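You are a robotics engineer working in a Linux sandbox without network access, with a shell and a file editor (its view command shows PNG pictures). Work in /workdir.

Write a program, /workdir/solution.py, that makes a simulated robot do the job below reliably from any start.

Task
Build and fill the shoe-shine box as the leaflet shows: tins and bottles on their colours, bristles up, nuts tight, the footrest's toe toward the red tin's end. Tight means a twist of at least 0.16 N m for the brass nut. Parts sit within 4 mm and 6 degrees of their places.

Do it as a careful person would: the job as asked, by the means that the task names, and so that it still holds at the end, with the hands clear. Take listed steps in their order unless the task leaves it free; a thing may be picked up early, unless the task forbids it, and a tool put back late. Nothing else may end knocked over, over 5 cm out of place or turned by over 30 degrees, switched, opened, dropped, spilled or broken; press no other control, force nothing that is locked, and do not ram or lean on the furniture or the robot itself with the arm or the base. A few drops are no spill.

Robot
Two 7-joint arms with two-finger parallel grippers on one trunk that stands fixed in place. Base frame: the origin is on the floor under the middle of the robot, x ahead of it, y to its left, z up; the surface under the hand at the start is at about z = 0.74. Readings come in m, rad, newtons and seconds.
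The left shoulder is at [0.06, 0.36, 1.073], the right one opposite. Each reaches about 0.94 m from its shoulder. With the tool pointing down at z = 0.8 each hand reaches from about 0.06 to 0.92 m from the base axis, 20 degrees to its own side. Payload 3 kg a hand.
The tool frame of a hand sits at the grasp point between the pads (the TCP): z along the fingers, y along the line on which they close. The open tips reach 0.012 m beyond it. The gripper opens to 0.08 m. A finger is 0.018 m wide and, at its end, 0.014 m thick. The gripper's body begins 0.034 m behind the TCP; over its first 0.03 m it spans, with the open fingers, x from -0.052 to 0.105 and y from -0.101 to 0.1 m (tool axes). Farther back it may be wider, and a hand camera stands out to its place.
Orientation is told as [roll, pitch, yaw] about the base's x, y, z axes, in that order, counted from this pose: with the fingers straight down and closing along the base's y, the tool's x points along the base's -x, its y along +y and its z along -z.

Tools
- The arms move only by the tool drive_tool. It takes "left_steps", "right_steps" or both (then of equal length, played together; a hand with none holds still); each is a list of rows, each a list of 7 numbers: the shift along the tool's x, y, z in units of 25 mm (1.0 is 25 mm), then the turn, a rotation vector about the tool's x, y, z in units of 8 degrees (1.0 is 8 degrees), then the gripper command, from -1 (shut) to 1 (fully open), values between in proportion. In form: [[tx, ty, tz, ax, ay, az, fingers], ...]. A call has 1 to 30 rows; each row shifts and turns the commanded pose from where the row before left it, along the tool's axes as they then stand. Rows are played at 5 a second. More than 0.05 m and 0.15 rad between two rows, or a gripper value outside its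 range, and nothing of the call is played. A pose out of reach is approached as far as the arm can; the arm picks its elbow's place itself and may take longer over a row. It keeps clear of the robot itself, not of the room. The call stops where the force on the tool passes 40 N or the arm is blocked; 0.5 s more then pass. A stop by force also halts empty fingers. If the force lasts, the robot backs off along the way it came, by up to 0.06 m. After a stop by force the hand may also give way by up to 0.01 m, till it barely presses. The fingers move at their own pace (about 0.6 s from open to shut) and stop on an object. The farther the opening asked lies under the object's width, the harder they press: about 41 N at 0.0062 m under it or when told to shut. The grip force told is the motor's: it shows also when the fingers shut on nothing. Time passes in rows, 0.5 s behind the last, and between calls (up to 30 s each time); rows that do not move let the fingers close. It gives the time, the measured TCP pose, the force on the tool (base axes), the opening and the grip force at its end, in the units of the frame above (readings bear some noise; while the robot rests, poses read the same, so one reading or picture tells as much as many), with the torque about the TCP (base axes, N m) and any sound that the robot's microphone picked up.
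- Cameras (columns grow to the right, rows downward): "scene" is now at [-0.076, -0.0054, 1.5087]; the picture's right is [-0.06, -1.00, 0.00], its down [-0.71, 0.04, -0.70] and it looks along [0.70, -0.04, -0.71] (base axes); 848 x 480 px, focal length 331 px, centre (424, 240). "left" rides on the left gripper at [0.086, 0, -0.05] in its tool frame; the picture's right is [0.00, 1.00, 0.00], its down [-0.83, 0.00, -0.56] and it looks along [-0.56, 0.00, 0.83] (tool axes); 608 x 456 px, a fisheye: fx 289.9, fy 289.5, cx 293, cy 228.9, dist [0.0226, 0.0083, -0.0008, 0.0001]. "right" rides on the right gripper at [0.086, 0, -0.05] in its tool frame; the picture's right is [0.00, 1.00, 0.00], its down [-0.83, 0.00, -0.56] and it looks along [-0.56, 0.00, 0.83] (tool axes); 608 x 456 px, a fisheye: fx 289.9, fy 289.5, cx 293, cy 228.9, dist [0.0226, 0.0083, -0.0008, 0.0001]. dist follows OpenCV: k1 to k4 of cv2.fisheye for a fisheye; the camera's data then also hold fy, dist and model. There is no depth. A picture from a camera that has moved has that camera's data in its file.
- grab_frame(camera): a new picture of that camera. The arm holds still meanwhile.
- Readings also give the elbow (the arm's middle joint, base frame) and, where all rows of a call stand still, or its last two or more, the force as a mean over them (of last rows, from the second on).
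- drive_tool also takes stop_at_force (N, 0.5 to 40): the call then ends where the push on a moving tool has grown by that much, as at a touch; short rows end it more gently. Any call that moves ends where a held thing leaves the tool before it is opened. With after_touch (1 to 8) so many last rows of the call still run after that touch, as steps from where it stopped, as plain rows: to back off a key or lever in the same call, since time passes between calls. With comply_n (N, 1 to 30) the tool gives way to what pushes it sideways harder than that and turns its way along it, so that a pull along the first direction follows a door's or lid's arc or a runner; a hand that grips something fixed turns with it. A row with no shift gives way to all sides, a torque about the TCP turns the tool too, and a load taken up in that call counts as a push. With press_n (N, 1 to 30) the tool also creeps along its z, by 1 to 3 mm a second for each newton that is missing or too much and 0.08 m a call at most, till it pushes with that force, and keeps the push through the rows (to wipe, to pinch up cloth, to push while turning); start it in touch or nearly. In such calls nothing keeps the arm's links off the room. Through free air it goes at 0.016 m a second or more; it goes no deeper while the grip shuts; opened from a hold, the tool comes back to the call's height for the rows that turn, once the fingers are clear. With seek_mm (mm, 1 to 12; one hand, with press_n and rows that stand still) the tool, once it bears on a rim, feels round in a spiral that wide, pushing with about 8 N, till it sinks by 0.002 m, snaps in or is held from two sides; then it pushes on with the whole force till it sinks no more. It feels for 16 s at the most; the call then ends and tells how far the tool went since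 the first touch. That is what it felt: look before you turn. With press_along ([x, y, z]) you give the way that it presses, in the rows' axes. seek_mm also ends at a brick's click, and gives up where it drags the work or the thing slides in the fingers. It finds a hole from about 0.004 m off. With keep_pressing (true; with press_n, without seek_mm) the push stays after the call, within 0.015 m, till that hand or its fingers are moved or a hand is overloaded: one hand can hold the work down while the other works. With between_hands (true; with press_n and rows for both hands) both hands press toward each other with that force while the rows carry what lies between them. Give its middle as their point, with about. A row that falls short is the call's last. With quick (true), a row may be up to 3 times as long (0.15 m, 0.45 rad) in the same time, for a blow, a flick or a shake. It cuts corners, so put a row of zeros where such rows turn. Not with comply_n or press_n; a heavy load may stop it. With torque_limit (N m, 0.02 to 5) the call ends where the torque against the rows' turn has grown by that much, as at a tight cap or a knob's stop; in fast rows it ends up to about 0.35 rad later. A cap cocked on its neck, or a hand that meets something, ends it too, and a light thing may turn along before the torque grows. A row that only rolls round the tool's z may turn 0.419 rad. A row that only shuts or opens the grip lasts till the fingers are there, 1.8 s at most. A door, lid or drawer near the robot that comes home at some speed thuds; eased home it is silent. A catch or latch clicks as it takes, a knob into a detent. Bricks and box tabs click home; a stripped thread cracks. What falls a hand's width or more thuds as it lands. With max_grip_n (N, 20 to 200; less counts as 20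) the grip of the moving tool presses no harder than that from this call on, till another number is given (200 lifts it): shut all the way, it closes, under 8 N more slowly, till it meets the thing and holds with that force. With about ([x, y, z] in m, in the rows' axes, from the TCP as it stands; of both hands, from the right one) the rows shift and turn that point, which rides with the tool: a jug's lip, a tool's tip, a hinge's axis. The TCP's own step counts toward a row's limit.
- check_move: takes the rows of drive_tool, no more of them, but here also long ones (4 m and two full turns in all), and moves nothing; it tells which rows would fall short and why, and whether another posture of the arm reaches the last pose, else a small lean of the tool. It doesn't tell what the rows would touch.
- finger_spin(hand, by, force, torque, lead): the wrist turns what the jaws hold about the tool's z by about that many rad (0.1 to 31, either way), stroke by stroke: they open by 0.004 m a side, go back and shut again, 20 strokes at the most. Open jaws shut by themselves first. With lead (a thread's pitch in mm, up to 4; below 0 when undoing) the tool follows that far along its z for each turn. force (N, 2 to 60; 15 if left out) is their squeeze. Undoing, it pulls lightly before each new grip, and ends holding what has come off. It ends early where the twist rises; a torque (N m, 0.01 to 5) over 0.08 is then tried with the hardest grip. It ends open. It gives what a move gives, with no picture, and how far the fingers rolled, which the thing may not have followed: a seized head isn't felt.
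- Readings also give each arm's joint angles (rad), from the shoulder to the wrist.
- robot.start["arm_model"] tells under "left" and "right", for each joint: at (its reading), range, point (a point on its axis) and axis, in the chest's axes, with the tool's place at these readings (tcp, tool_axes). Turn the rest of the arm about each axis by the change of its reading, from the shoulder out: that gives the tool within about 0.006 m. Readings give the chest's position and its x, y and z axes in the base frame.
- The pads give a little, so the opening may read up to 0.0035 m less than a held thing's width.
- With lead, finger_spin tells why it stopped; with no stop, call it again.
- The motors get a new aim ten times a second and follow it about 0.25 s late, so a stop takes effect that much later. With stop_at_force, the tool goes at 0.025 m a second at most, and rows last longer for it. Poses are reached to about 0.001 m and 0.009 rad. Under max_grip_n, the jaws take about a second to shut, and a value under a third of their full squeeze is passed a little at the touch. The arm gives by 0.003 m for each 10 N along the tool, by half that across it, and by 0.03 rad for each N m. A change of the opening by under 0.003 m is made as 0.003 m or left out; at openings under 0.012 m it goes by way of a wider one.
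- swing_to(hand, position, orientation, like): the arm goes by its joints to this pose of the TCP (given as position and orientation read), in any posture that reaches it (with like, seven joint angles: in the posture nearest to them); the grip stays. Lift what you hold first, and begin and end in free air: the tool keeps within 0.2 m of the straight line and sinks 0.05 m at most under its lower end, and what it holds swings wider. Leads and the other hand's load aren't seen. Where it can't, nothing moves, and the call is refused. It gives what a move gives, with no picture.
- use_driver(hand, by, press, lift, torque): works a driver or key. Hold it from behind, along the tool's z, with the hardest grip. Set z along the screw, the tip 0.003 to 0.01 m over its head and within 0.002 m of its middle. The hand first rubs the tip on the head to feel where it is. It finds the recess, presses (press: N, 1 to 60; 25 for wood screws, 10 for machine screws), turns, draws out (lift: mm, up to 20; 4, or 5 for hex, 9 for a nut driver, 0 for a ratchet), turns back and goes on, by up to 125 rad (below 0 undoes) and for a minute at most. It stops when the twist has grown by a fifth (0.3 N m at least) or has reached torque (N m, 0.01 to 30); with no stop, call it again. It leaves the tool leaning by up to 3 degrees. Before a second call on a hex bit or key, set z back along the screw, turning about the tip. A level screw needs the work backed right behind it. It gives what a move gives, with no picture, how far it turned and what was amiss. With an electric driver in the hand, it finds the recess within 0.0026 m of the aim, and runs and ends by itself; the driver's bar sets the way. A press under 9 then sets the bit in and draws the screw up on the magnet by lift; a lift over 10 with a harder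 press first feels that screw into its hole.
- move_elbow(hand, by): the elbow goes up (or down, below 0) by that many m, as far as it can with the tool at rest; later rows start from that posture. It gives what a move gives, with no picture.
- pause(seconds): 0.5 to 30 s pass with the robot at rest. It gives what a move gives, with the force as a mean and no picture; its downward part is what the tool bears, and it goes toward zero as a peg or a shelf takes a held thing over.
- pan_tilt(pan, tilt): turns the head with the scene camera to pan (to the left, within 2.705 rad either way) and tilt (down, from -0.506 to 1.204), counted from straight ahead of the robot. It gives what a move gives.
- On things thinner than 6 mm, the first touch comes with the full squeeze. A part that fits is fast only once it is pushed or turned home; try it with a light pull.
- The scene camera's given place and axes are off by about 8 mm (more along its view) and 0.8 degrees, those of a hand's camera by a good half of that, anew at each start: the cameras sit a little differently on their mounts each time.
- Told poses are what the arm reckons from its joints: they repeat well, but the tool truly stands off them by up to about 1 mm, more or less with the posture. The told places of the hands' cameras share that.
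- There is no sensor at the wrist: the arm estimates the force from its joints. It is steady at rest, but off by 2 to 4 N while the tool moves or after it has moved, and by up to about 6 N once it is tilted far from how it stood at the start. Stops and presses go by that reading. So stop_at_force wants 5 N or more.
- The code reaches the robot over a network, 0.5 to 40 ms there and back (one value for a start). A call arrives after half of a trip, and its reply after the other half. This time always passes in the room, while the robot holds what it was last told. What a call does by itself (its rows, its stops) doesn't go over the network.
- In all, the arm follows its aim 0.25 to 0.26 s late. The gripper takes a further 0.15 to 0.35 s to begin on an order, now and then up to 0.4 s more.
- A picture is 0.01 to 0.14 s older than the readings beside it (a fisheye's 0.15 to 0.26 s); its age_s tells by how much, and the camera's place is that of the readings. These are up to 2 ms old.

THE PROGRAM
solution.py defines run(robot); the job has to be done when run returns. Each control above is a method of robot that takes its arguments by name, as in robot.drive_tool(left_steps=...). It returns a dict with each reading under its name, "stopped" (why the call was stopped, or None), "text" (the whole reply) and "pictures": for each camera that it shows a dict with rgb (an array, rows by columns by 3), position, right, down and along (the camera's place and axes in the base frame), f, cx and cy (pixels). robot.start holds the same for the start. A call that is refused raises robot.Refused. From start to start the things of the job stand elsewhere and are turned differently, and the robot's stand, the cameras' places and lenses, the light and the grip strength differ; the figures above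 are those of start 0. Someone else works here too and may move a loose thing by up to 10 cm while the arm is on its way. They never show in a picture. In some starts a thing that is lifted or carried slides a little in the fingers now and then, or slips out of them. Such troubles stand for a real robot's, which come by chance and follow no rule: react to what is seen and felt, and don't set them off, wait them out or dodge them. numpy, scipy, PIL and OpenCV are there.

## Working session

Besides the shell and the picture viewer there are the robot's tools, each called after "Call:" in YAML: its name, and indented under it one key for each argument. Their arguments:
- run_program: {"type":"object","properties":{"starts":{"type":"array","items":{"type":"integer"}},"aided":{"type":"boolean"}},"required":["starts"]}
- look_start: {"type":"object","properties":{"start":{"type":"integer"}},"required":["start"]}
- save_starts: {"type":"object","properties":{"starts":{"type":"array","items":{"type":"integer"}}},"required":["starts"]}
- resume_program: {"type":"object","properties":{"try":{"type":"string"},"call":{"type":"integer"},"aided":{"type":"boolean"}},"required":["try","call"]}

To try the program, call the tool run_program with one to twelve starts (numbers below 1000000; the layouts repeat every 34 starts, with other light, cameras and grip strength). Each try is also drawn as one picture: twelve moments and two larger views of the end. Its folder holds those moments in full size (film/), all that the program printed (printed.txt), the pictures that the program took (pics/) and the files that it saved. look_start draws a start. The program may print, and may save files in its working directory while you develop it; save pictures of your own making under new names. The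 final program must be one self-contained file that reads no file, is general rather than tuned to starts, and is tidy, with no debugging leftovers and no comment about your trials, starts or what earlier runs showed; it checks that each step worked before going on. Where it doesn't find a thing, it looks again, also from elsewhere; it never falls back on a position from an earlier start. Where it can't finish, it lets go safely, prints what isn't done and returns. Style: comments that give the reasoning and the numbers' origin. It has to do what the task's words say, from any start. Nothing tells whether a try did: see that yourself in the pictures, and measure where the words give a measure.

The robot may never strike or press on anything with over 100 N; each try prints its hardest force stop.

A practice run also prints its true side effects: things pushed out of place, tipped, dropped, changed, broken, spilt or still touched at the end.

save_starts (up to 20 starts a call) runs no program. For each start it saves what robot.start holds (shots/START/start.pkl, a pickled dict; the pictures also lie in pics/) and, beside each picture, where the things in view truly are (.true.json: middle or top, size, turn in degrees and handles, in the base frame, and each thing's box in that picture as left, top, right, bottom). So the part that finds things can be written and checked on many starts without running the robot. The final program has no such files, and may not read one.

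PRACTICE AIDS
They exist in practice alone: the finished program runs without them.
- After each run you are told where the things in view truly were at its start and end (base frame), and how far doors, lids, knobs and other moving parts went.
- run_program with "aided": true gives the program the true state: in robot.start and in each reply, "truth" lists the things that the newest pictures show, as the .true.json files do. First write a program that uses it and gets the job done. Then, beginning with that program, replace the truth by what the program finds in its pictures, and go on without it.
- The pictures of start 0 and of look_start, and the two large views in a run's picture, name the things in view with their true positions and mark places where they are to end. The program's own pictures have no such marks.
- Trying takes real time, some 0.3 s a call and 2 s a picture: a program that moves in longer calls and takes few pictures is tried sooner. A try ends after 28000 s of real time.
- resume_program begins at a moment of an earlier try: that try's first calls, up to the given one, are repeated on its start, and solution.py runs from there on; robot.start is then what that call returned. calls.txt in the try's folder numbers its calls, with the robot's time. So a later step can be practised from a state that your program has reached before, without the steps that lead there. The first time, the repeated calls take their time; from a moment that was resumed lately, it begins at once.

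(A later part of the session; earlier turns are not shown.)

```bash
cd /workdir/dev && wc -l src/* && cat build.sh && cat src/00_head.py && cat src/60_plan.py
```

```text
     9 src/00_head.py
   223 src/10_geom.py
   109 src/20_shapes.py
   203 src/30_vision.py
    66 src/35_base.py
   108 src/40_world.py
   165 src/45_find.py
   244 src/47_scene.py
   235 src/50_arm.py
   410 src/60_plan.py
    86 src/65_places.py
   493 src/70_job.py
  2351 total
#!/bin/bash
# build.sh [extra files appended]
cd /workdir/dev
python3 - "$@" <<'PY'
import sys,glob
parts=[open(f).read().strip('\n') for f in sorted(glob.glob('src/[0-8]*.py'))+sys.argv[1:]]
open('/workdir/solution.py','w').write('\n\n\n'.join(parts)+'\n')
PY
python3 -m py_compile /workdir/solution.py; wc -l /workdir/solution.py
import functools
import itertools

import cv2
import numpy as np
from scipy.ndimage import maximum_filter
from scipy.optimize import least_squares
from scipy.spatial import cKDTree
from scipy.spatial.transform import Rotation
# ---------------------------------------------------------------------------
# Planning: which hand takes a thing, how, and by which way
# ---------------------------------------------------------------------------

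SPARE = 5 * MM        # room on either side of a thing between the open fingers
RELEASE = 3 * MM      # the same when letting go, where the thing lies between them for sure
SLIDE = 12 * MM       # a held thing may have slid this far down in the fingers since it was seen
HOVER = SLIDE + 5 * MM   # it waits this far above its holder while the cameras check both
RACK_MOUTH = 16 * MM  # the depth of the racks' slots
LEAST_ROOM = 0.4 * MM  # between the padded hand and anything else
CLEAR_OFF = 0.16      # from this far back a hand goes its way without regard to the other one
STAND_OFF = 55 * MM   # from this far back the hand's camera has the thing in the middle of its picture


class Grasp:
    """The tool's pose in a thing's axes. The fingers close along closing, and come along approach turned by lean about it.

    A thing that is held far from its middle pivots: it may swing down as it is lifted.
    """

    def __init__(self, point, closing, approach, lean, width, cost, pivots=False):
        y = np.array(closing, float)
        z = carry(frame(turn=y * lean * DEG), approach)
        self.pose = frame(np.array(point) * MM)
        self.pose[:3, :3] = np.stack([np.cross(y, z), y, z], 1)
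        self.width, self.cost, self.pivots = width * MM, cost, pivots
        self.is_square = z[2] < -0.999


def grasps_of(kind):
    """All the ways to hold a part. The cost prefers a square hold near its middle."""
    across, inward = (0, 1, 0), (0, 0, -1)
    slight, any_lean = range(-40, 41, 10), range(-150, 151, 5)

    def aside(lean, by):
        # A hand that comes from the side stays short of the axis, so that its tips clear the ground under a lying part.
        return by * np.sign(lean) * (abs(lean) > 30)

    if 'tin' in kind:
        ways = [((0, 0, z), lean, 51.5, (z - 19) / 6 + (lean / 25) ** 2) for z in (19, 21, 23) for lean in slight]
    elif 'bottle' in kind:
        # Fingers on the cap have to stay clear of the shoulder, which they would wedge down.
        ways = [((aside(lean, 4), 0, z), lean, width, cost + min((lean / 45) ** 2, 1.5)) for lean in any_lean
                for z, width, cost in ((73.5 if abs(lean) < 65 else 69, 21.6, 0.4), (47, 27.6, 0), (33, 27.6, 0), (14, 27.6, 0.5))]
    elif kind == 'dauber':
        ways = [((aside(lean, by), 0, z), lean, width, cost + min((lean / 45) ** 2, 1.5)) for lean in any_lean
                for z, by, width, cost in ((56, 8.5, 15.3, 0.5), (50, 8.5, 15.3, 0.2), (42, 8.5, 15.3, 0),
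                                           (34, 8.5, 15.3, 0.1), (7, 7, 22, 0.8))]
    elif kind == 'brush':
        ways = [((x, 0, z), lean, 27.5, (x / 25) ** 2 + (z - 15) / 4 + (lean / 25) ** 2)
                for x in (-32, -16, 0, 16, 32) for z in (15, 17, 19, 21) for lean in slight]
    elif kind == 'nut':
        ways = [((aside(lean, 5), 0, z), lean, 26, abs(z - 15) / 3 + min((lean / 20) ** 2, 2))
                for lean in range(-120, 121, 5) for z in ((15, 17, 19) if abs(lean) < 60 else (12,))]
    elif kind == 'bridge':
        ways = [((x, 0, z), lean, 36, (x / 40) ** 2 + (lean / 25) ** 2 + (z - 13) / 8)
                for x in (-40, -20, 0, 20, 40) for z in (13, 17.5, 20) for lean in slight]
    elif kind == 'footrest':
        ways = [((x, 0, 21), lean, 49 + 0.15 * x, (x / 20) ** 2 + (lean / 25) ** 2) for x in (-15, 0, 10) for lean in slight]
    else:
        length, thickness, height = 2 * SHAPES[kind].solids[0].corners.max(0) / MM * (1, 1, 0.5)
        ways = [((x, 0, height - depth), lean, thickness, (x / 70) ** 2 + (lean / 25) ** 2 + (4 - depth) / 10)
                for x in np.arange(-105, 106, 15) if abs(x) < length / 2 - 9 for depth in (-2, 4) for lean in slight]
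    grasps = [Grasp(point, across, inward, lean, width, cost) for point, lean, width, cost in ways]
    if kind == 'footrest':
        # It has no symmetry that would turn the hand round. Tipped over, only its heel bar can be had.
        grasps += [Grasp(point, (0, -1, 0), inward, lean, width, cost) for point, lean, width, cost in ways]
        grasps += [Grasp((-33, y, z), (side, 0, 0), inward, lean, 4.5, 3 + (lean / 40) ** 2 + (z - 38) / 2 + abs(y) / 20)
                   for side in (-1, 1) for lean in slight for y in (-10, 0, 10) for z in (38.5, 40, 41.5)]
    if kind == 'end board':
        # Lying flat it is too wide for the fingers, and only its stud can be had.
        grasps += [Grasp((0, side * (7.5 + lean / 12), 124 + lean / 6), (1, 0, 0), (0, -side, 0), side * lean, 5.6, 6, pivots=True)
                   for side in (-1, 1) for lean in (0, 10, 20, 30, 35)]
    return fitting(kind, grasps)


def turning_grasps_of(kind):
    """Further ways to hold a part, for when it lies on its side or upside down and has to be handed over."""
    leans, half = range(-30, 31, 15), SHAPES[kind].high / MM / (1, 1, 2)
    # From below: points, and the width across y. From a side: places along x, how far short of the middle, and the width along z.
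    below, beside = {
        'tin': (([(0, 0, 3), (0, 0, 7)], 51.5), ([0], (12, 20), 22.3)),
        'nut': (([(0, 0, 1), (0, 0, 2.5)], 26), None),
        'brush': (([(x, 0, z) for x in (-30, -15, 0, 15, 30) for z in (2, 8)], 27.5), ((-32, 32), (1, 5), 32.4)),
        'footrest': (([(x, 0, 3) for x in (-15, 0, 15)], 15), None),
        'bridge': (None, (range(-60, 61, 30), (0, 12), BRIDGE_HEIGHT)),
        'divider': (None, (range(-60, 61, 15), (6, 10.3), 2 * half[2])),
        'side board': (None, (range(-60, 61, 15), (6, 10.3), 2 * half[2]))}.get('tin' if 'tin' in kind else kind, (None, None))
    ways = []
    if below:
        ways += [(point, (0, 1, 0), (0, 0, 1), below[1]) for point in below[0]]
    if beside:
        ways += [((x, short, beside[2] / 2), (0, 0, 1), (0, -1, 0), beside[2]) for x in beside[0] for short in beside[1]]
    return fitting(kind, [Grasp(point, np.multiply(closing, way_round), approach, lean, width,
                                np.sum(np.square(point[:2])) / 40 ** 2 + (lean / 25) ** 2)
                          for point, closing, approach, width in ways for way_round in (-1, 1) for lean in leans])


def fitting(kind, grasps):
    """The grasps in which the open hand is clear of the part itself."""
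    points = SHAPES[kind].points
    return [g for g in grasps if block_distance(carry(inverse(g.pose), points), padded_hand(g.width + 2 * SPARE)) > 0]


def symmetries_of(kind):
    """The turns about its own z that leave a part as it is."""
    step = 360 if kind == 'footrest' else 15 if is_round(kind) else 180
    return np.array([turn(z=angle * DEG) for angle in range(0, 360, step)])


GRASPS = {kind: grasps_of(kind) for kind in SHAPES}
TURNING_GRASPS = {kind: turning_grasps_of(kind) for kind in SHAPES}
SYMMETRIES = {kind: symmetries_of(kind) for kind in SHAPES}


class Station:
    """A pose at which a thing is taken or set down, and what each grasp of each arm costs there.

    The thing comes down from rise above it. square allows only grasps along the thing's own axis.
    rocking lets the hand come 7 degrees askew, which reaches 25 mm farther; a light, loose thing
    rocks into line as the fingers shut.
    """

    def __init__(self, arms, obstacles, kind, pose, rise=RACK_MOUTH + HOVER, spare=SPARE, square=False, rocking=False, grasps=None):
        self.arms, self.obstacles, self.grasps, self.spare = arms, obstacles, grasps or GRASPS[kind], spare
        if is_round(kind):
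            # Start from the roll at which the fingers close level.
            pose = pose @ turn(z=heading(pose[2, :2]))
        rocks = np.array([0, -7, 7] if rocking else [0]) * DEG
        self.poses = np.concatenate([pose @ nudged(np.eye(4), spin=(rock, 0, 0), about=(0, 0, 7 * MM)) @ SYMMETRIES[kind] for rock in rocks])
        holds = np.array([grasp.pose for grasp in self.grasps])
        tools = self.poses @ holds[:, None]
        self.efforts = np.array([np.maximum(arm.effort(tools), arm.effort(shift(z=rise) @ tools)) for arm in arms])
        self.efforts += 2 * np.repeat(rocks != 0, len(SYMMETRIES[kind]))
        for failed in obstacles.failures:
            # What has gone wrong once is tried from another side: 15 mm or 30 degrees make a difference.
            change = (tools - failed)[..., :3, :] / (0.7, 0.7, 0.7, 15 * MM)
            self.efforts += 3 * np.exp(-np.sum(change ** 2, (-1, -2)))
        self.efforts[:, [square and not grasp.is_square for grasp in self.grasps]] = np.inf
        self.costs = self.efforts.min(-1)   # at the least, as long as the room for the hand is not checked
        self.checked = {}

    def check(self, way):
        """Finds the one of the thing's like poses at which this (arm, grasp) has it easiest."""
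        grasp, efforts = self.grasps[way[1]], self.efforts[way]
        hand = padded_hand(grasp.width + 2 * self.spare)
        self.costs[way], self.checked[way] = np.inf, None
        for k in np.argsort(efforts):
            if efforts[k] >= self.costs[way]:
                break
            room = np.inf
            # The empty hand comes and goes along its fingers, the loaded one straight up and down.
            for back, up in ((0, 0), (12 * MM, 0), (30 * MM, 0), (STAND_OFF, 0), (0, 20 * MM)):
                tool = shift(z=up) @ self.poses[k] @ grasp.pose @ shift(z=-back)
                room = min(room, self.obstacles.clearance(tool, hand, 6 * MM))
                if room < LEAST_ROOM:
                    break
            cost = efforts[k] + (1 - room / (6 * MM)) ** 2
            if room >= LEAST_ROOM and cost < self.costs[way]:
                self.costs[way], self.checked[way] = cost, self.poses[k]

    def cheapest(self, arm, count):
        """Up to count of the cheapest ways for one arm, as (cost, grasp, the thing's pose)."""
        rank, found = self.arms.index(arm), []
        own = np.array([grasp.cost for grasp in self.grasps])
        while len(found) < count and np.isfinite((costs := self.costs[rank] + own).min()):
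            way = rank, costs.argmin()
            if way in self.checked:
                found.append((costs.min(), self.grasps[way[1]], self.checked[way]))
                own[way[1]] = np.inf
            else:
                self.check(way)
        return found


class Leg:
    """One carry: an arm takes a thing with a grasp and sets it down at a goal.

    start and goal are the thing's poses, each turned by the symmetry that suits the arm. place is
    the place in the box that the goal stands for, or None if the thing is only set down for a new grip.
    If another leg follows as then, the goal lies in the air, where the other hand takes the thing over.
    """

    def __init__(self, cost, arm, grasp, start, goal):
        self.cost, self.arm, self.grasp, self.start, self.goal = cost, arm, grasp, start, goal
        self.place = self.then = None


def plan_leg(start, goal, limit=np.inf):
    """The cheapest carry under limit from one station to another, or None."""
    while True:
        costs = start.costs + goal.costs + [grasp.cost for grasp in start.grasps]
        way = np.unravel_index(costs.argmin(), costs.shape)
        if not costs[way] < limit:
            return None
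        unchecked = [station for station in (start, goal) if way not in station.checked]
        if not unchecked:
            return Leg(costs[way], start.arms[way[0]], start.grasps[way[1]], start.checked[way], goal.checked[way])
        unchecked[0].check(way)


MEETING_TURNS = np.array([turn(z=yaw * DEG) @ turn(x=slope * DEG) @ turn(y=roll * DEG)
                          for yaw in (-20, 0, 20) for slope in (-20, 0, 20) for roll in range(0, 360, 15)])


def swept_hand(width):
    """The room that a hand needs to come along its fingers, open, and to shut on this width."""
    shut, open_ = padded_hand(width), padded_hand(width + 2 * SPARE)
    return np.where(np.arange(6) % 2, np.maximum(shut, open_), np.minimum(shut, open_)) - [0, 0, 0, 0, CLEAR_OFF, 0]


def meeting(giver, obstacles, give, take):
    """The easiest pose in the air for a thing on which two hands have these poses, and its cost.

    The hands come each from its own side, over the work board's middle, and as low as there is room for them.
    """
    line = unit(take[:3, 2] - give[:3, 2]) * giver.sign
    aside = unit(np.cross(line, np.eye(3)[abs(line).argmin()]))
    axes = frame((give[:3, 3] + take[:3, 3]) / 2)
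    axes[:3, :3] = np.stack([aside, line, np.cross(aside, line)], 1)
    hand = padded_hand(FULL_OPENING)
    for height in (0.16, 0.2, 0.24, 0.28):
        poses = shift(-0.1, 0, height) @ MEETING_TURNS @ inverse(axes)
        efforts = sum(arm.effort(poses @ grasp @ shift(z=-back), 95 * DEG) / 4
                      for arm, grasp in ((giver, give), (giver.other, take)) for back in (0, CLEAR_OFF))
        for k in np.argsort(efforts)[:3]:
            if np.isfinite(efforts[k]) and all(obstacles.clearance(poses[k] @ grasp @ shift(z=-back), hand, 30 * MM) >= 30 * MM
                                               for grasp in (give, take) for back in (0, CLEAR_OFF)):
                return efforts[k], poses[k]
    return np.inf, None


def plan_hand_over(start, goal, symmetries, limit=np.inf):
    """The cheapest carry under limit from one station to another with a change of hands on the way, or None."""
    pairs = [(first[0] + second[0], giver, first, second) for giver in start.arms
             for first, second in itertools.product(start.cheapest(giver, 20), goal.cheapest(giver.other, 60))]
    best = None
    for cost, giver, (_, give, taken), (_, take, set_down) in sorted(pairs, key=lambda pair: pair[0]):
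        if cost + 1.5 > limit:
            break
        hands = swept_hand(give.width), swept_hand(take.width)
        room, like = max([(blocks_apart(*hands, inverse(give.pose) @ like @ take.pose), like) for like in symmetries], key=lambda way: way[0])
        # The two arms disagree by up to 2 mm, and more room is better in case the thing slides.
        cost += 2 * max(1 - room / SLIDE, 0) ** 2
        if room > 2 * MM and cost + 1.5 < limit:
            effort, pose = meeting(giver, start.obstacles, give.pose, like @ take.pose)
            if cost + effort < limit:
                limit = cost + effort
                best = Leg(limit, giver, give, taken, pose)
                best.then = Leg(0, giver.other, take, pose @ like, set_down)
    return best


def resting_poses(obstacles, thing, goal, lying):
    """Free places where a thing can wait for a new grip: upright, or lying with its top toward the robot or a side."""
    if thing.kind == 'footrest':
        poses = [SOCKETS, SOCKETS @ turn(z=np.pi)]
    else:
        poses = [pose for kind, pose in RACKS if kind == thing.kind]
    if poses:
        above_holder = bounding_block(thing.shape) + [0, 0, 0, 0, 20 * MM, 0]
        return [pose for pose in poses if not lying and obstacles.clearance(pose, above_holder, standing=True) > 2 * MM]
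    lean = turn(y=-(94 if thing.kind == 'dauber' else 90) * DEG * lying)
    yaws = (0, 40, -40, 80, -80) if lying else [0] if is_round(thing.kind) else (0, 45, 90, 135)
    stances = stances_of(thing.shape, lean, np.multiply(yaws, DEG))
    cells = level_grid(shift(z=BOARD_Z), (-0.175, 0.11), (-0.4, 0.41), 15 * MM).reshape(-1, 3)
    cells = cells[ground(cells) == BOARD_Z]
    # Best are places on the way, near the robot and far from other things: there the hands have the most choice.
    room = cKDTree(obstacles.points[obstacles.points[:, 2] > BOARD_Z + 13 * MM, :2]).query(cells[:, :2])[0]
    cost = np.linalg.norm(cells - thing.centre, axis=1) + np.linalg.norm(cells - goal[:3, 3], axis=1)
    chosen = []
    for cell in cells[np.argsort(cost + 2 * cells[:, 0] - (2 + 5 * lying) * np.minimum(room, 0.1))]:
        if len(poses) < 10 + 15 * lying and all(np.linalg.norm(cell - other) > 45 * MM for other in chosen):
            free = [frame(cell) @ stance for stance in stances
                    if obstacles.clearance(frame(cell) @ stance, bounding_block(thing.shape), 16 * MM, standing=True) > 15 * MM]
            poses, chosen = poses + free, chosen + [cell] * bool(free)
    return poses


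def plan_carry(arms, obstacles, thing, place, goal):
    """The first leg of the cheapest way to bring a thing to its place, or None.

    If no one grasp suits both ends, the thing is stood up on the way, and a lying one that is hard
    to reach is first laid nearer. Each further leg counts as much as a quite awkward grasp. What
    no one hand can turn the right way up is handed from one to the other.
    """
    kind, extra = thing.kind, 4
    on_its_side = abs(thing.pose[2, 2]) < 0.5
    start = Station(arms, obstacles, kind, thing.pose, rocking=kind == 'brush')
    # A nut is run down in the grip that brought it, unless it lay on its side and so is held aslant.
    end = Station(arms, obstacles, kind, goal, place.mouth + HOVER, RELEASE, square=kind == 'nut' and not on_its_side)
    # Stations from which the place can be reached, each with the cost of the legs that follow.
    onward = [(0, end)]
    best, total = plan_leg(start, end), np.inf
    if best:
        best.place, total = place, best.cost
    stations = functools.cache(lambda lying: [Station(arms, obstacles, kind, pose)
                                              for pose in resting_poses(obstacles, thing, goal, lying)])
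    for lying in (False, True, True) if is_tall(kind) or (kind == 'nut' and on_its_side) else (False,):
        if total < extra + 3 or (lying and best):
            break
        reached = []
        for station in stations(lying):
            rest = total - extra
            for cost, target in sorted(onward, key=lambda way: way[0])[:5]:
                leg = plan_leg(station, target, rest - cost)
                rest = cost + leg.cost if leg else rest
            if rest < total - extra:
                reached.append((rest + extra, station))
                if leg := plan_leg(start, station, total - extra - rest):
                    best, total = leg, leg.cost + extra + rest
        onward = reached if lying else onward + reached
    if not best and tilt(thing.pose) > 30 * DEG:
        start = Station(arms, obstacles, kind, thing.pose, grasps=GRASPS[kind] + TURNING_GRASPS[kind])
        for rest, station in [(0, end)] + [(extra, station) for station in stations(False)[:4]]:
            if leg := plan_hand_over(start, station, SYMMETRIES[kind], total - rest):
                best, total, leg.then.place = leg, leg.cost + rest, place if station is end else None
    return best


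def refuge(arms, obstacles, thing, leg):
    """A free pose at which a thing can be set down as the leg's hand holds it."""
    for pose in resting_poses(obstacles, thing, leg.goal, False):
        for _, _, turned in Station(arms, obstacles, thing.kind, pose, grasps=[leg.grasp]).cheapest(leg.arm, 1):
            return turned
    raise Trouble(f'there is no free spot for the {thing.kind}')


def lean_and_yaw(arm, pose, twist):
    """A tool pose as a lean from straight down (rotation vector) after a yaw, counted the way the wrist gets to that twist."""
    axis = np.cross(-UP, pose[:3, 2])
    lean = unit(axis) * np.arctan2(np.linalg.norm(axis), -pose[2, 2])
    yaw = heading((frame(turn=-lean) @ pose @ DOWN)[:2, 0])
    expected = twist + heading(pose[:3, 3] - arm.shoulder)
    return lean, expected + wrapped(yaw - expected)


def route(arm, obstacles, goal):
    """Poses that lead the tool up, across at the lowest height that keeps clear of everything, and down to goal."""
    start = arm.aim
    (lean_a, yaw_a), (lean_b, yaw_b) = lean_and_yaw(arm, start, arm.twist), lean_and_yaw(arm, goal, arm.posture(goal)[1])
    count = int(max(np.linalg.norm(goal[:2, 3] - start[:2, 3]) / (20 * MM),
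                    (abs(yaw_b - yaw_a) + np.linalg.norm(lean_b - lean_a)) / (7 * DEG))) + 2
    level = [frame(start[:3, 3] + share * (goal[:3, 3] - start[:3, 3]), lean_a + share * (lean_b - lean_a))
             @ turn(z=yaw_a + share * (yaw_b - yaw_a)) @ DOWN for share in np.linspace(0, 1, count)]
    hand = padded_hand(max(arm.opening, arm.gap))

    def free(pose):
        return obstacles.clearance(pose, hand) >= 8 * MM and (not arm.load or all(
            obstacles.clearance(shift(z=-down) @ pose @ arm.hold, bounding_block(arm.load.shape)) >= 9 * MM for down in (0, SLIDE)))

    # The empty hand keeps over the height of a bottle, in case one has been moved into its way.
    for height in np.arange(max(min(start[2, 3], goal[2, 3]), 0 if arm.load else 0.09), 0.42, 15 * MM):
        raised = [arm.within_reach(shift(z=max(0, height - pose[2, 3])) @ pose) for pose in level]
        if all(free(pose) for pose in raised):
            # The arm follows a quarter of a second late; a row at rest keeps it from cutting a corner.
            return np.array([raised[0], *raised, raised[-1], goal])
    raise Trouble('no free way for the hand')


ATTITUDES = np.array([turn(z=side * DEG) @ turn(y=lean * DEG) @ turn(z=yaw * DEG) @ DOWN for lean in (0, 15, 30, 45)
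                      for side in range(0, 360 if lean else 1, 30) for yaw in range(0, 360, 30)])


def looking_at(target, distance, gaze):
    """Tool poses from which the hand's camera has a point at this distance and this angle from the tool's axis, and its places."""
    poses, sight = ATTITUDES.copy(), np.array([-np.sin(gaze), 0, np.cos(gaze)])
    poses[:, :3, 3] = target - poses[:, :3, :3] @ (np.array([86, 0, -50]) * MM + distance * sight)
    return poses, target - distance * poses[:, :3, :3] @ sight


def viewpoint(arms, scene, target, distance, taken):
    """An arm and a tool pose for looking at a point, from another side than the views already taken."""
    # The camera looks 34 degrees off the tool's axis, and the fingers fill its picture from 50 degrees on.
    poses, eyes = looking_at(target, distance, 20 * DEG)
    costs = 4 * (1 - (eyes[:, 2] - target[2]) / distance) + sum(
        4 * np.exp(-np.sum((eyes - view.pose[:3, 3]) ** 2, 1) / (0.5 * distance) ** 2) for view in taken)
    options = [(cost, arm, k) for rank, arm in enumerate(arms) for k, cost in enumerate(costs + arm.effort(poses) + rank)]
    obstacles, hand = scene.obstacles(), padded_hand(FULL_OPENING)
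    for cost, arm, k in sorted(options, key=lambda option: option[0]):
        if np.isfinite(cost) and obstacles.clearance(poses[k], hand, 20 * MM) >= 20 * MM:
            return arm, poses[k]
    return None, None


def side_view(arm, scene, margin):
    """A pose from which the other hand's camera sees the thing in this one from the side, or None."""
    thing, helper, obstacles = arm.load, arm.other, scene.obstacles()
    target, normal = thing.centre, arm.aim[:3, 1]
    poses, eyes = map(np.concatenate, zip(*[looking_at(target, distance, 32 * DEG) for distance in (0.28, 0.33, 0.39, 0.46)]))
    # The other hand is to go down, draw back and go home while the helper stands there.
    busy = np.array([shift(z=-60 * MM) @ arm.aim, arm.aim @ shift(z=-60 * MM)] + [
        between(arm.aim, arm.park, share) for share in (0, 0.25, 0.5)])
    # A view is worth the more the nearer it is, and the more squarely it shows the plane of the pads.
    worths = 8 * (0.3 + abs(unit(eyes - target) @ normal)) * 0.3 / np.linalg.norm(eyes - target, axis=1)
    # From lower than 23 degrees the base shows too flat to tie the two views together.
    usable = (helper.room(poses, busy) > margin) & (unit(eyes - target)[:, 2] > np.sin(23 * DEG))
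    efforts = np.where(usable, helper.effort(poses), np.inf)
    points = carry(thing.pose, thing.shape.points[::len(thing.shape.points) // 60 + 1])
    hiding = scene.others(thing) + [(hand_shape(round(arm.gap / MM), True), arm.aim)]
    best, chosen = 0, None
    for k in np.argsort(efforts - worths)[:60]:
        if efforts[k] - worths[k] >= best:
            break
        hidden = [shape.hides(carry(inverse(pose), points), carry(inverse(pose), eyes[k]), 0) for shape, pose in hiding]
        cost = efforts[k] - worths[k] * (1 - np.any(hidden, 0).mean())
        if cost < best and obstacles.clearance(poses[k], padded_hand(FULL_OPENING), 20 * MM) >= 20 * MM:
            if helper.room(route(helper, obstacles, poses[k])[2:], arm.aim[None]).min() > 0:
                best, chosen = cost, poses[k]
    return chosen
```

```bash
cd /workdir/dev && cat src/70_job.py
```

```text
# ---------------------------------------------------------------------------
# The job
# ---------------------------------------------------------------------------

TRIES = 12           # carries and looks spent on one place before the job is given up
# N m, call by call; the third as a rule seats the nut. All are over the 0.16 that counts as tight. A weak grip slides at about 0.23.
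TWISTS = (0.25, 0.25, 0.25, 0.22, 0.22, 0.2, 0.2, 0.19, 0.19)
TOUCH, PUSH = 7, 15  # N; the force reading is off by up to 4 N while the arm moves
SEATED = 4.5 * MM    # a part that stays higher than this has caught on something; the lowest rim is 6 mm high
THREAD = 6 * MM      # a nut that is set on its stud rests this far above the bridge
PITCH = 1 * MM
# Offsets along and across a part (mm) for its attempts at a holder; the boards' play is 0.5 to 1 mm each way.
ATTEMPTS = ((0, 0), (0, 0), (0, 0.6), (0, -0.6), (1, 0), (-1, 0))
LOOSE_PARTS = (-0.245, 0.21, -0.57, -0.1)   # the work board's right end and the table round it


def downward(x, y, z, yaw=0.0, pitch=0.0):
    return shift(x, y, z) @ turn(z=yaw) @ turn(y=pitch) @ DOWN


class Job:
    def __init__(self, robot):
        self.robot = robot
        self.arms = [Arm(robot, side) for side in ('right', 'left')]
        self.arms[0].other, self.arms[1].other = self.arms[::-1]
        self.scene = Scene()

    # -- Looking ------------------------------------------------------------

    def spot_base(self):
        """The base's pose in the robot's axes, to about 3 cm, from the head camera."""
        best = (-1.0, None)
        for head in (None, (0.0, 0.85), (0.3, 0.8), (-0.3, 0.8)):
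            if head:
                self.robot.pan_tilt(pan=head[0], tilt=head[1])
            self.robot.pause(seconds=0.5)
            view = View(self.robot.grab_frame(camera='scene')['pictures']['scene'], np.eye(4))
            # The table is at 0.74 m, and the hands reach it from about 0.45 to 0.95 m ahead.
            found = match_base(view, shift(0.7, 0, 0.74 - TABLE_Z), 0.25, np.arange(-20, 21, 5) * DEG, 4 * MM)
            best = max(best, found, key=lambda found: found[0])
            if best[0] > 0.4:
                break
        return best[1]

    def calibrate_arm(self, arm, guess):
        """Looks at the base from four sides, which fixes the arm's pose of the box and its camera's errors."""
        for turned in (0, 20 * DEG, -20 * DEG):
            arm.box, arm.mount = guess, np.eye(4)
            reach, outward = np.linalg.norm(arm.shoulder[:2]), heading(-arm.shoulder)
            views = []
            for yaw, pitch, back, height in ((0, -10, 0.14, 0.17), (75, 10, 0.09, 0.2), (0, 22, 0.1, 0.2), (-75, 10, 0.09, 0.2)):
                # A hand that leans toward the robot reaches less far.
                back = max(back, reach - (0.66 if pitch > 15 else 0.74))
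                pose = turn(z=outward + turned) @ downward(-back, 0, height, yaw * DEG - turned, pitch * DEG)
                arm.move([shift(z=60 * MM) @ pose, pose] if not views else [pose])
                views.append(arm.look())
            base, support = calibrate(views, np.eye(4))
            if support > 0.33:
                break
        else:
            raise Trouble('the base was not found')
        arm.box = guess @ base
        for view in views:
            view.rebase(base)
        # Most of the work board's two ends is bare, so their median colour is the board's.
        board = np.vstack([level_grid(shift(z=BOARD_Z), (-0.195, 0.125), ends, 8 * MM).reshape(-1, 3)
                           for ends in ((-0.43, -0.16), (0.16, 0.43))])
        colours = [sample(view.smooth, view.project(board)[None])[0][view.clear(board, self.scene.others())] for view in views]
        arm.gain = BOARD_COLOUR / np.median(np.vstack(colours), 0)
        return views

    def survey(self):
        """Finds the base, the leaflet and the loose parts."""
        for arm in self.arms:
            arm.move([arm.park])
        guess, views = self.spot_base(), []
        for arm in self.arms[::-1]:
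            views += self.calibrate_arm(arm, guess)
            if arm.side == 'left':
                arm.move([arm.park])
        if not self.scene.find_leaflet(views):
            # Unseen, it is taken to stand as near as it can, right behind the work board.
            self.scene.leaflet.pose = shift(WORK_BOARD.high[0], 0, TABLE_Z)
        arm, views = self.arms[0], []
        for x, y, pitch in ((-0.13, -0.25, 15), (-0.13, -0.41, 15), (0, -0.41, 0), (0, -0.25, 0)):
            self.go(arm, arm.within_reach(downward(x, y, 0.2, 0, pitch * DEG)))
            views.append(arm.look())
        self.scene.search(self.scene.lost, views, LOOSE_PARTS)

    def review(self, point, reach, distance):
        """Looks at a spot from three sides and brings the scene up to date there."""
        views = []
        for _ in range(3):
            arm, pose = viewpoint(sorted(self.arms, key=lambda arm: arm.is_parked), self.scene, point, distance, views)
            if arm:
                arm.opening = FULL_OPENING
                self.go(arm, pose)
                views.append(arm.look())
        if views:
            self.scene.update(views, around(point, reach))
        for thing in self.scene.things:
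            if thing.pose is not None and np.linalg.norm(thing.centre - point) < 60 * MM and distance < 0.22:
                thing.sure = True

    def hunt(self, thing, distance):
        """Looks for a lost part where it was seen last, and then all over the table."""
        spots = [np.array([x, y, BOARD_Z]) for x in (-0.13, 0.13) for y in np.arange(-0.48, 0.5, 0.24)]
        if thing.last_seen is not None:
            last = thing.last_seen * (1, 1, 0)
            spots = [last] + sorted(spots, key=lambda spot: np.linalg.norm(spot - last))
        for spot in spots:
            if thing.pose is None:
                self.review(spot, 0.145, distance)
        if thing.pose is None and thing.last_place and not thing.last_place.filler(self.scene):
            # It was felt to sit and lies nowhere else, so it is only hard to see where it is.
            thing.place, thing.pose = thing.last_place, thing.last_place.goal(self.scene)
            thing.sure = thing.trusted = True

    def looks(self, arm):
        """The hand's own view and, if the other hand is watching, that one's too."""
        scene, helper, views = self.scene, arm.other, [arm.look()]
        base_seen = scene.track_base(views)
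        if not helper.is_parked:
            view = helper.look(arm)
            if not base_seen:
                scene.track_base([view])
            elif (base := scene.base_in([view])) is not None:
                # The two arms disagree by about a millimetre. The base, which both see, takes that out.
                view.rebase(base @ inverse(scene.base.pose))
            views.append(view)
        return views

    # -- Carrying -----------------------------------------------------------

    def travel(self, arm, goal):
        """Takes a hand to a pose through free air. Returns False if its joints or the other arm do not let it."""
        arm.raise_elbow()
        way = route(arm, self.scene.obstacles(arm.load), goal)
        # The balls round the two arms are some 2 cm too large on either side.
        if arm.room(way, arm.other.pose[None]).min() < -40 * MM:
            return False
        stopped = arm.drive(way, step=25 * MM if arm.load else 35 * MM)
        if stopped not in (None, SHORT):
            raise Trouble(f'the {arm.side} arm was stopped: {stopped}')
        return not stopped

    def park(self, arm):
        if not (arm.is_parked or self.travel(arm, arm.park)):
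            arm.unwind()

    def go(self, arm, goal):
        """Like travel, after the other hand has made room, and with a second try from a fresh posture."""
        self.park(arm.other)
        if self.travel(arm, goal):
            return True
        arm.unwind()
        return self.travel(arm, goal)

    def watch(self, arm):
        """Has the other hand look on, since a hand's own camera cannot tell how far along its line of sight a thing has slid."""
        helper = arm.other
        helper.opening = FULL_OPENING
        for margin in (5 * MM, 60 * MM):
            pose = side_view(arm, self.scene, margin)
            # Where the robot itself finds the arms too near, the working one would be blocked.
            if pose is not None and self.travel(helper, pose) and 'other arm' not in helper.reading['text']:
                return
        self.park(helper)

    def approach(self, thing, leg):
        """Brings the open hand before a thing and looks. Returns the tool's pose for the grasp, or None if the plan no longer fits."""
        arm, scene = leg.arm, self.scene
        grasp = inverse(thing.pose) @ leg.start @ leg.grasp.pose
        planned = thing.pose @ grasp
        arm.opening = min(leg.grasp.width + 2 * SPARE, FULL_OPENING)
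        if not self.go(arm, arm.within_reach(planned @ shift(z=-STAND_OFF))):
            scene.failures.append(planned)
            return None
        view = arm.look()
        neighbours = [t for t in scene.things if t is not thing and t.pose is not None and not t.place and not t.sure
                      and np.linalg.norm(t.centre - planned[:3, 3]) < 0.13]
        for other, least in [(thing, DOUBTFUL if thing.sure else CLEAR)] + [(t, GONE) for t in neighbours]:
            score = scene.refit(other, [view], wide=other is thing)
            if score is not None and score < least:
                other.sure = False
                self.review(other.centre, 0.125, 0.21)
                return None
        tool = thing.pose @ grasp
        room = scene.obstacles(thing).clearance(tool, padded_hand(arm.opening))
        return tool if room > -1 * MM and apart(tool, planned)[0] < 6 * MM else None

    def take(self, thing, leg, tool):
        """Shuts the fingers on a thing."""
        arm, grasp = leg.arm, leg.grasp
        arm.settle(tool @ shift(z=-35 * MM), 0.8 * MM)
        arm.drive([tool], step=4 * MM, stop_at_force=TOUCH + 1)
        if apart(arm.pose, tool)[0] > 3.5 * MM:
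            raise Trouble(f'the fingers met something on their way to the {thing.kind}')
        arm.grip(0)
        # The pads give by up to 3.5 mm.
        if not -4 * MM < arm.gap - grasp.width < 2.5 * MM:
            raise Trouble(f'the fingers shut to {arm.gap / MM:.1f} mm on the {thing.kind}')
        # The pads centre and square the thing; only what lies along them stays as the hand found it.
        off = inverse(arm.pose) @ tool
        arm.load, arm.hold = thing, frame(off[:3, 3] * (1, 0, 1), rotation_vector(off) * (0, 1, 0)) @ inverse(grasp.pose)
        thing.place, thing.sure = None, False

    def pick_up(self, thing, leg, tool):
        arm = leg.arm
        try:
            self.take(thing, leg, tool)
            # No part weighs as much as PUSH, so one that pulls harder is caught on something.
            if arm.drive([shift(z=(150 if leg.grasp.pivots else 30) * MM) @ arm.aim], step=5 * MM, stop_at_force=PUSH):
                raise Trouble(f'the {thing.kind} did not come up with the hand')
        except Trouble:
            self.scene.failures.append(tool)
            thing.lose(dropped=arm.load is not None)
            arm.load = None
            raise

    def hand_over(self, thing, leg):
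        """Passes a thing in the air to the other hand, which gets the side that the first one could not reach."""
        giver, taker, scene = leg.arm, leg.then.arm, self.scene
        grasp = inverse(leg.goal) @ leg.then.start @ leg.then.grasp.pose
        taker.opening = min(leg.then.grasp.width + 2 * SPARE, FULL_OPENING)
        if not (self.go(giver, leg.goal @ leg.grasp.pose) and self.travel(taker, thing.pose @ grasp @ shift(z=-CLEAR_OFF))):
            scene.failures.append(leg.start @ leg.grasp.pose)
            raise Trouble('the hands do not meet')
        try:
            for back in (CLEAR_OFF, STAND_OFF):
                taker.move([thing.pose @ grasp @ shift(z=-back)], step=15 * MM)
                views = [giver.look(taker), taker.look(giver)]
                self.fit_hold(giver, views)
            # The two arms disagree by up to 2 mm, so the last word is with the hand that takes.
            scene.refit(thing, views[1:])
            tool = thing.pose @ grasp
            if blocks_apart(padded_hand(giver.gap), swept_hand(leg.then.grasp.width), inverse(giver.pose) @ tool) < 0:
                raise Trouble(f'the {thing.kind} has slid so that the other hand has no room')
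            self.take(thing, leg.then, tool)
            giver.load = None
        finally:
            empty, width = (taker, leg.then.grasp.width) if giver.load else (giver, leg.grasp.width)
            empty.grip(max(width + 2 * SPARE, empty.opening))
            empty.back_off(CLEAR_OFF)
            self.park(empty)

    def fit_hold(self, arm, views):
        """Notes how the thing lies in the fingers, where it may have slid."""
        if arm.gap < 2 * MM:
            raise Trouble(f'the {arm.load.kind} has slipped out')
        self.scene.fit_held(arm.load, arm.pose, views)
        arm.hold = inverse(arm.pose) @ arm.load.pose

    def check_hold(self, arm):
        """Looks at the thing in the fingers and at what it is to be set on."""
        views = self.looks(arm)
        for other in self.scene.things:
            if other.place and other.kind in ('end board', 'bridge') and arm.load.kind in ('bridge', 'nut', 'footrest'):
                self.scene.refit(other, views)
        self.fit_hold(arm, views)

    def lower(self, arm, goal, mouth, feel):
        """Lowers the held thing from over its holder's mouth. Returns how far above its seat it stays."""
        thing, tool = arm.load, goal @ inverse(arm.hold)

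        def height():
            return arm.pose[2, 3] - tool[2, 3]

        if self.scene.obstacles(thing).clearance(tool, padded_hand(arm.gap)) < -3 * MM:
            raise Trouble(f'the {thing.kind} has slid so that the hand has no room')
        if not arm.settle(shift(z=mouth + 5 * MM) @ tool):
            raise Trouble(f'the hand does not get to where the {thing.kind} goes')
        if is_long(thing.kind):
            # Caught at one end, a long part swings in the fingers before any force shows. The cameras see that.
            arm.drive([shift(z=mouth - 7 * MM) @ tool], step=2 * MM, stop_at_force=TOUCH)
            expected = thing.pose
            self.check_hold(arm)
            if height() > mouth - 3 * MM or carry(thing.pose - expected, thing.shape.corners)[:, 2].max() > 4 * MM:
                return mouth
        arm.drive([shift(z=-3 * MM) @ tool], step=2 * MM, stop_at_force=TOUCH)
        if feel and height() > mouth - 3 * MM:
            arm.drive([arm.aim] * 5, press_n=10, seek_mm=3, press_along=[float(v) for v in -arm.pose[2, :3]])
            arm.told_aim = arm.told
        if SEATED < height() < mouth - 2 * MM and thing.kind != 'nut':
            arm.drive([shift(z=-height() - 4 * MM) @ arm.aim], step=2 * MM, stop_at_force=PUSH)
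        return height()

    def set_down(self, arm, pose, place=None):
        """Sets the held thing down at a pose, or into the place that this stands for, with a new look each time it catches."""
        scene, thing = self.scene, arm.load
        mouth = place.mouth if place else RACK_MOUTH
        on_stud = place is not None and thing.kind == 'nut'
        like = inverse(place.goal(scene)) @ pose if place else None

        def goal():
            return place.goal(scene) @ like if place else pose

        for attempt, (along, across) in enumerate(ATTEMPTS if is_long(thing.kind) else ATTEMPTS[:3]):
            over = shift(z=mouth + HOVER) @ goal() @ inverse(arm.hold)
            if attempt:
                arm.move([shift(z=over[2, 3] - arm.aim[2, 3]) @ arm.aim, over], step=8 * MM)
            elif self.go(arm, over):
                self.watch(arm)
            else:
                raise Trouble(f'the hand does not get to where the {thing.kind} goes')
            self.check_hold(arm)
            # Feeling round for the holder drags the loose base along, so it is not done often.
            feel = on_stud or (place is not None and attempt in (1, 2))
            if self.lower(arm, goal() @ shift(along * MM, across * MM), mouth, feel) < SEATED + THREAD * on_stud:
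                return
        raise Trouble(f'the {thing.kind} does not go down')

    def let_go(self, arm, width):
        thing, arm.load = arm.load, None
        thing.pose = rested(thing.shape, thing.pose)
        # Under 12 mm the fingers would first open wider of their own accord.
        arm.grip(max(width + 2 * RELEASE, 12.5 * MM))
        arm.back_off()

    def carry(self, thing, leg):
        tool = self.approach(thing, leg)
        if tool is None:
            return
        origin = tool @ inverse(leg.grasp.pose)
        self.pick_up(thing, leg, tool)
        try:
            if leg.then:
                self.hand_over(thing, leg)
                leg, origin = leg.then, None
            self.set_down(leg.arm, leg.goal, leg.place)
        except Trouble:
            if self.still_holds(leg.arm):
                self.scene.failures.append(leg.goal @ leg.grasp.pose)
                self.put_back(thing, leg, origin)
            raise
        thing.place = leg.place
        if thing.kind == 'nut' and leg.place and leg.grasp.is_square:
            leg.arm.load = None
            self.spin(leg.arm, thing, leg.grasp, THREAD)
        else:
            self.let_go(leg.arm, leg.grasp.width)
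        self.confirm(leg.arm, thing)

    def put_back(self, thing, leg, origin):
        """Sets a thing down where it came from or, if it has changed hands since, on a free spot."""
        arm = leg.arm
        arm.move([shift(z=15 * MM) @ arm.aim], step=8 * MM)
        if origin is None:
            origin = refuge(self.arms, self.scene.obstacles(thing), thing, leg)
        self.set_down(arm, origin)
        self.let_go(arm, leg.grasp.width)
        self.confirm(arm, thing)

    def still_holds(self, arm):
        arm.call('pause', seconds=1)
        if arm.load and arm.gap < 2 * MM:
            arm.load.lose(dropped=True)
            arm.load = None
        return arm.load is not None

    def confirm(self, arm, thing):
        """Looks at a thing that the hand has just left, and at those that were placed before it."""
        scene, views = self.scene, self.looks(arm)
        score = scene.refit(thing, views)
        # A placed part was felt to sit, and may show poorly for glare, shade and its neighbours.
        if (score is not None and score < (GONE if thing.place else FOUND)) or (thing.place and not thing.place.holds(scene, thing)):
            self.review(thing.centre, 0.1, 0.21)
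        elif thing.place:
            thing.sure = True
        for other in scene.things:
            # Bottles and the dauber stand tall in low rings, and a passing part can knock them out.
            if other.place and other is not thing and is_tall(other.kind) and scene.seems_gone(other, views, 0.8):
                return self.review(other.centre, 0.1, 0.21)

    # -- The nuts -----------------------------------------------------------

    def spin(self, arm, nut, grasp, height):
        """Runs a nut down its stud from this height over the bridge, until it bears and stands a tight nut's twist."""
        place, goal = nut.place, nut.place.goal(self.scene)
        # The hand, the nut and the stud were each seen to a millimetre or so; the one in the middle is the best guess.
        middle = np.median([arm.pose[:2, 3], nut.pose[:2, 3], goal[:2, 3]], 0)
        twist, twists = arm.twist, 0

        def stand_ready():
            # The strokes leave the hand at any twist, a millimetre aside, and lagging behind the nut.
            arm.grip(grasp.width + 3 * SPARE)
            arm.twist_to(twist)
            arm.settle(downward(*middle, goal[2, 3] + grasp.pose[2, 3] + height, heading((arm.pose @ DOWN)[:2, 0])), 0.5 * MM)

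        stand_ready()
        for torque in TWISTS:
            reply = arm.call('finger_spin', hand=arm.side, by=min(2 * np.pi * height / PITCH + 4, 31),
                             lead=PITCH / MM, torque=torque, force=20)
            arm.told_aim, rolled = arm.told, abs(reply['fingers rolled'])
            height = max(height - PITCH * rolled / (2 * np.pi), 0)
            twists = twists + 1 if 'torque asked' in (reply['stopped'] or '') else 0
            stand_ready()
            # Fingers that rub may end a call too, so it takes two in a row: the second one
            # at once or, as weak fingers slide round a tight nut, with the whole thread run down.
            stuck = twists > 1 and (rolled < 1 or height == 0)
            if stuck or (reply['stopped'] and not twists):
                break
        # A nut that jams with half its thread still to go is cocked.
        place.tight = stuck and height < THREAD / 2
        nut.pose = goal if place.tight else shift(z=height) @ goal
        arm.back_off()

    def tighten(self, place):
        """Takes hold of a nut that is on its stud already."""
        nut = place.filler(self.scene)
        station = Station(self.arms, self.scene.obstacles(nut), 'nut', nut.pose, square=True)
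        leg = plan_leg(station, station)
        if not leg:
            raise Trouble('no hand reaches the nut')
        tool = self.approach(nut, leg)
        if tool is not None:
            leg.arm.settle(tool @ shift(z=-20 * MM))
            leg.arm.move([tool], step=4 * MM, stop_at_force=TOUCH)
            self.spin(leg.arm, nut, leg.grasp, np.clip(nut.pose[2, 3] - place.goal(self.scene)[2, 3], 0, THREAD))
            self.confirm(leg.arm, nut)

    # -- The whole ----------------------------------------------------------

    def advance(self, places):
        """Does the next thing that brings one of these places nearer to being done."""
        scene = self.scene
        if scene.lost:
            thing = scene.lost[0]
            self.hunt(thing, 0.22 if places[0].tries >= TRIES / 2 else 0.27)
            # A search of the whole table is worth making only twice.
            places[0].tries += 1 if thing.pose is not None else TRIES / 2 + 1
            return
        if places[0].filler(scene):
            places[0].tries += 1
            return self.tighten(places[0])
        place, thing, leg = choose_leg(self.arms, scene, places)
        place.tries += 1
        if not leg:
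            parts = [t for t in scene.things if t.kind == place.kind and not t.place]
            place.tries += 2
            self.review(parts[int(place.tries) % len(parts)].centre, 0.125, 0.21)
        elif not (thing.sure or (thing.clear and is_level(thing.pose))):
            # One picture does not tell how a thing leans.
            self.review(thing.centre, 0.07, 0.19)
        else:
            self.carry(thing, leg)

    def free(self, arm):
        """Draws a hand back after trouble. What it still holds is lowered onto whatever is under it."""
        if self.still_holds(arm):
            thing = arm.load
            arm.drive([shift(z=-0.3) @ arm.aim], step=5 * MM, stop_at_force=TOUCH)
            arm.load = None
            thing.lose(dropped=True)
        arm.grip(max(arm.opening, arm.gap + 2 * RELEASE, 12.5 * MM))
        if arm.drive([arm.aim @ shift(z=-60 * MM)], step=8 * MM, stop_at_force=PUSH):
            arm.unwind()

    def undone(self):
        """The places of the first step that is not done."""
        steps = ([place for place in step if not place.is_done(self.scene)] for step in self.scene.steps)
        return next((places for places in steps if places), [])

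    def build(self):
        """Works through the leaflet, and looks the box over when all is done."""
        looked_over = False
        while (places := self.undone()) or not looked_over:
            if any(place.tries > TRIES for place in places):
                return
            try:
                looked_over = not places
                if places:
                    self.advance(places)
                else:
                    self.review(carry(self.scene.base.pose, UP * 60 * MM), 0.16, 0.3)
            except Trouble as trouble:
                print(f'Trying again: {trouble}.')
                for arm in self.arms:
                    if not arm.is_parked:
                        self.free(arm)


def run(robot):
    job = Job(robot)
    try:
        job.survey()
        job.build()
        for arm in job.arms:
            job.park(arm)
    except Trouble as trouble:
        print(f'Stopped: {trouble}.')
    left = [place.kind for place in job.scene.places if not place.is_done(job.scene)]
    print('Not done: ' + ', '.join(left) + '.' if left else 'The box is built and filled.')
```

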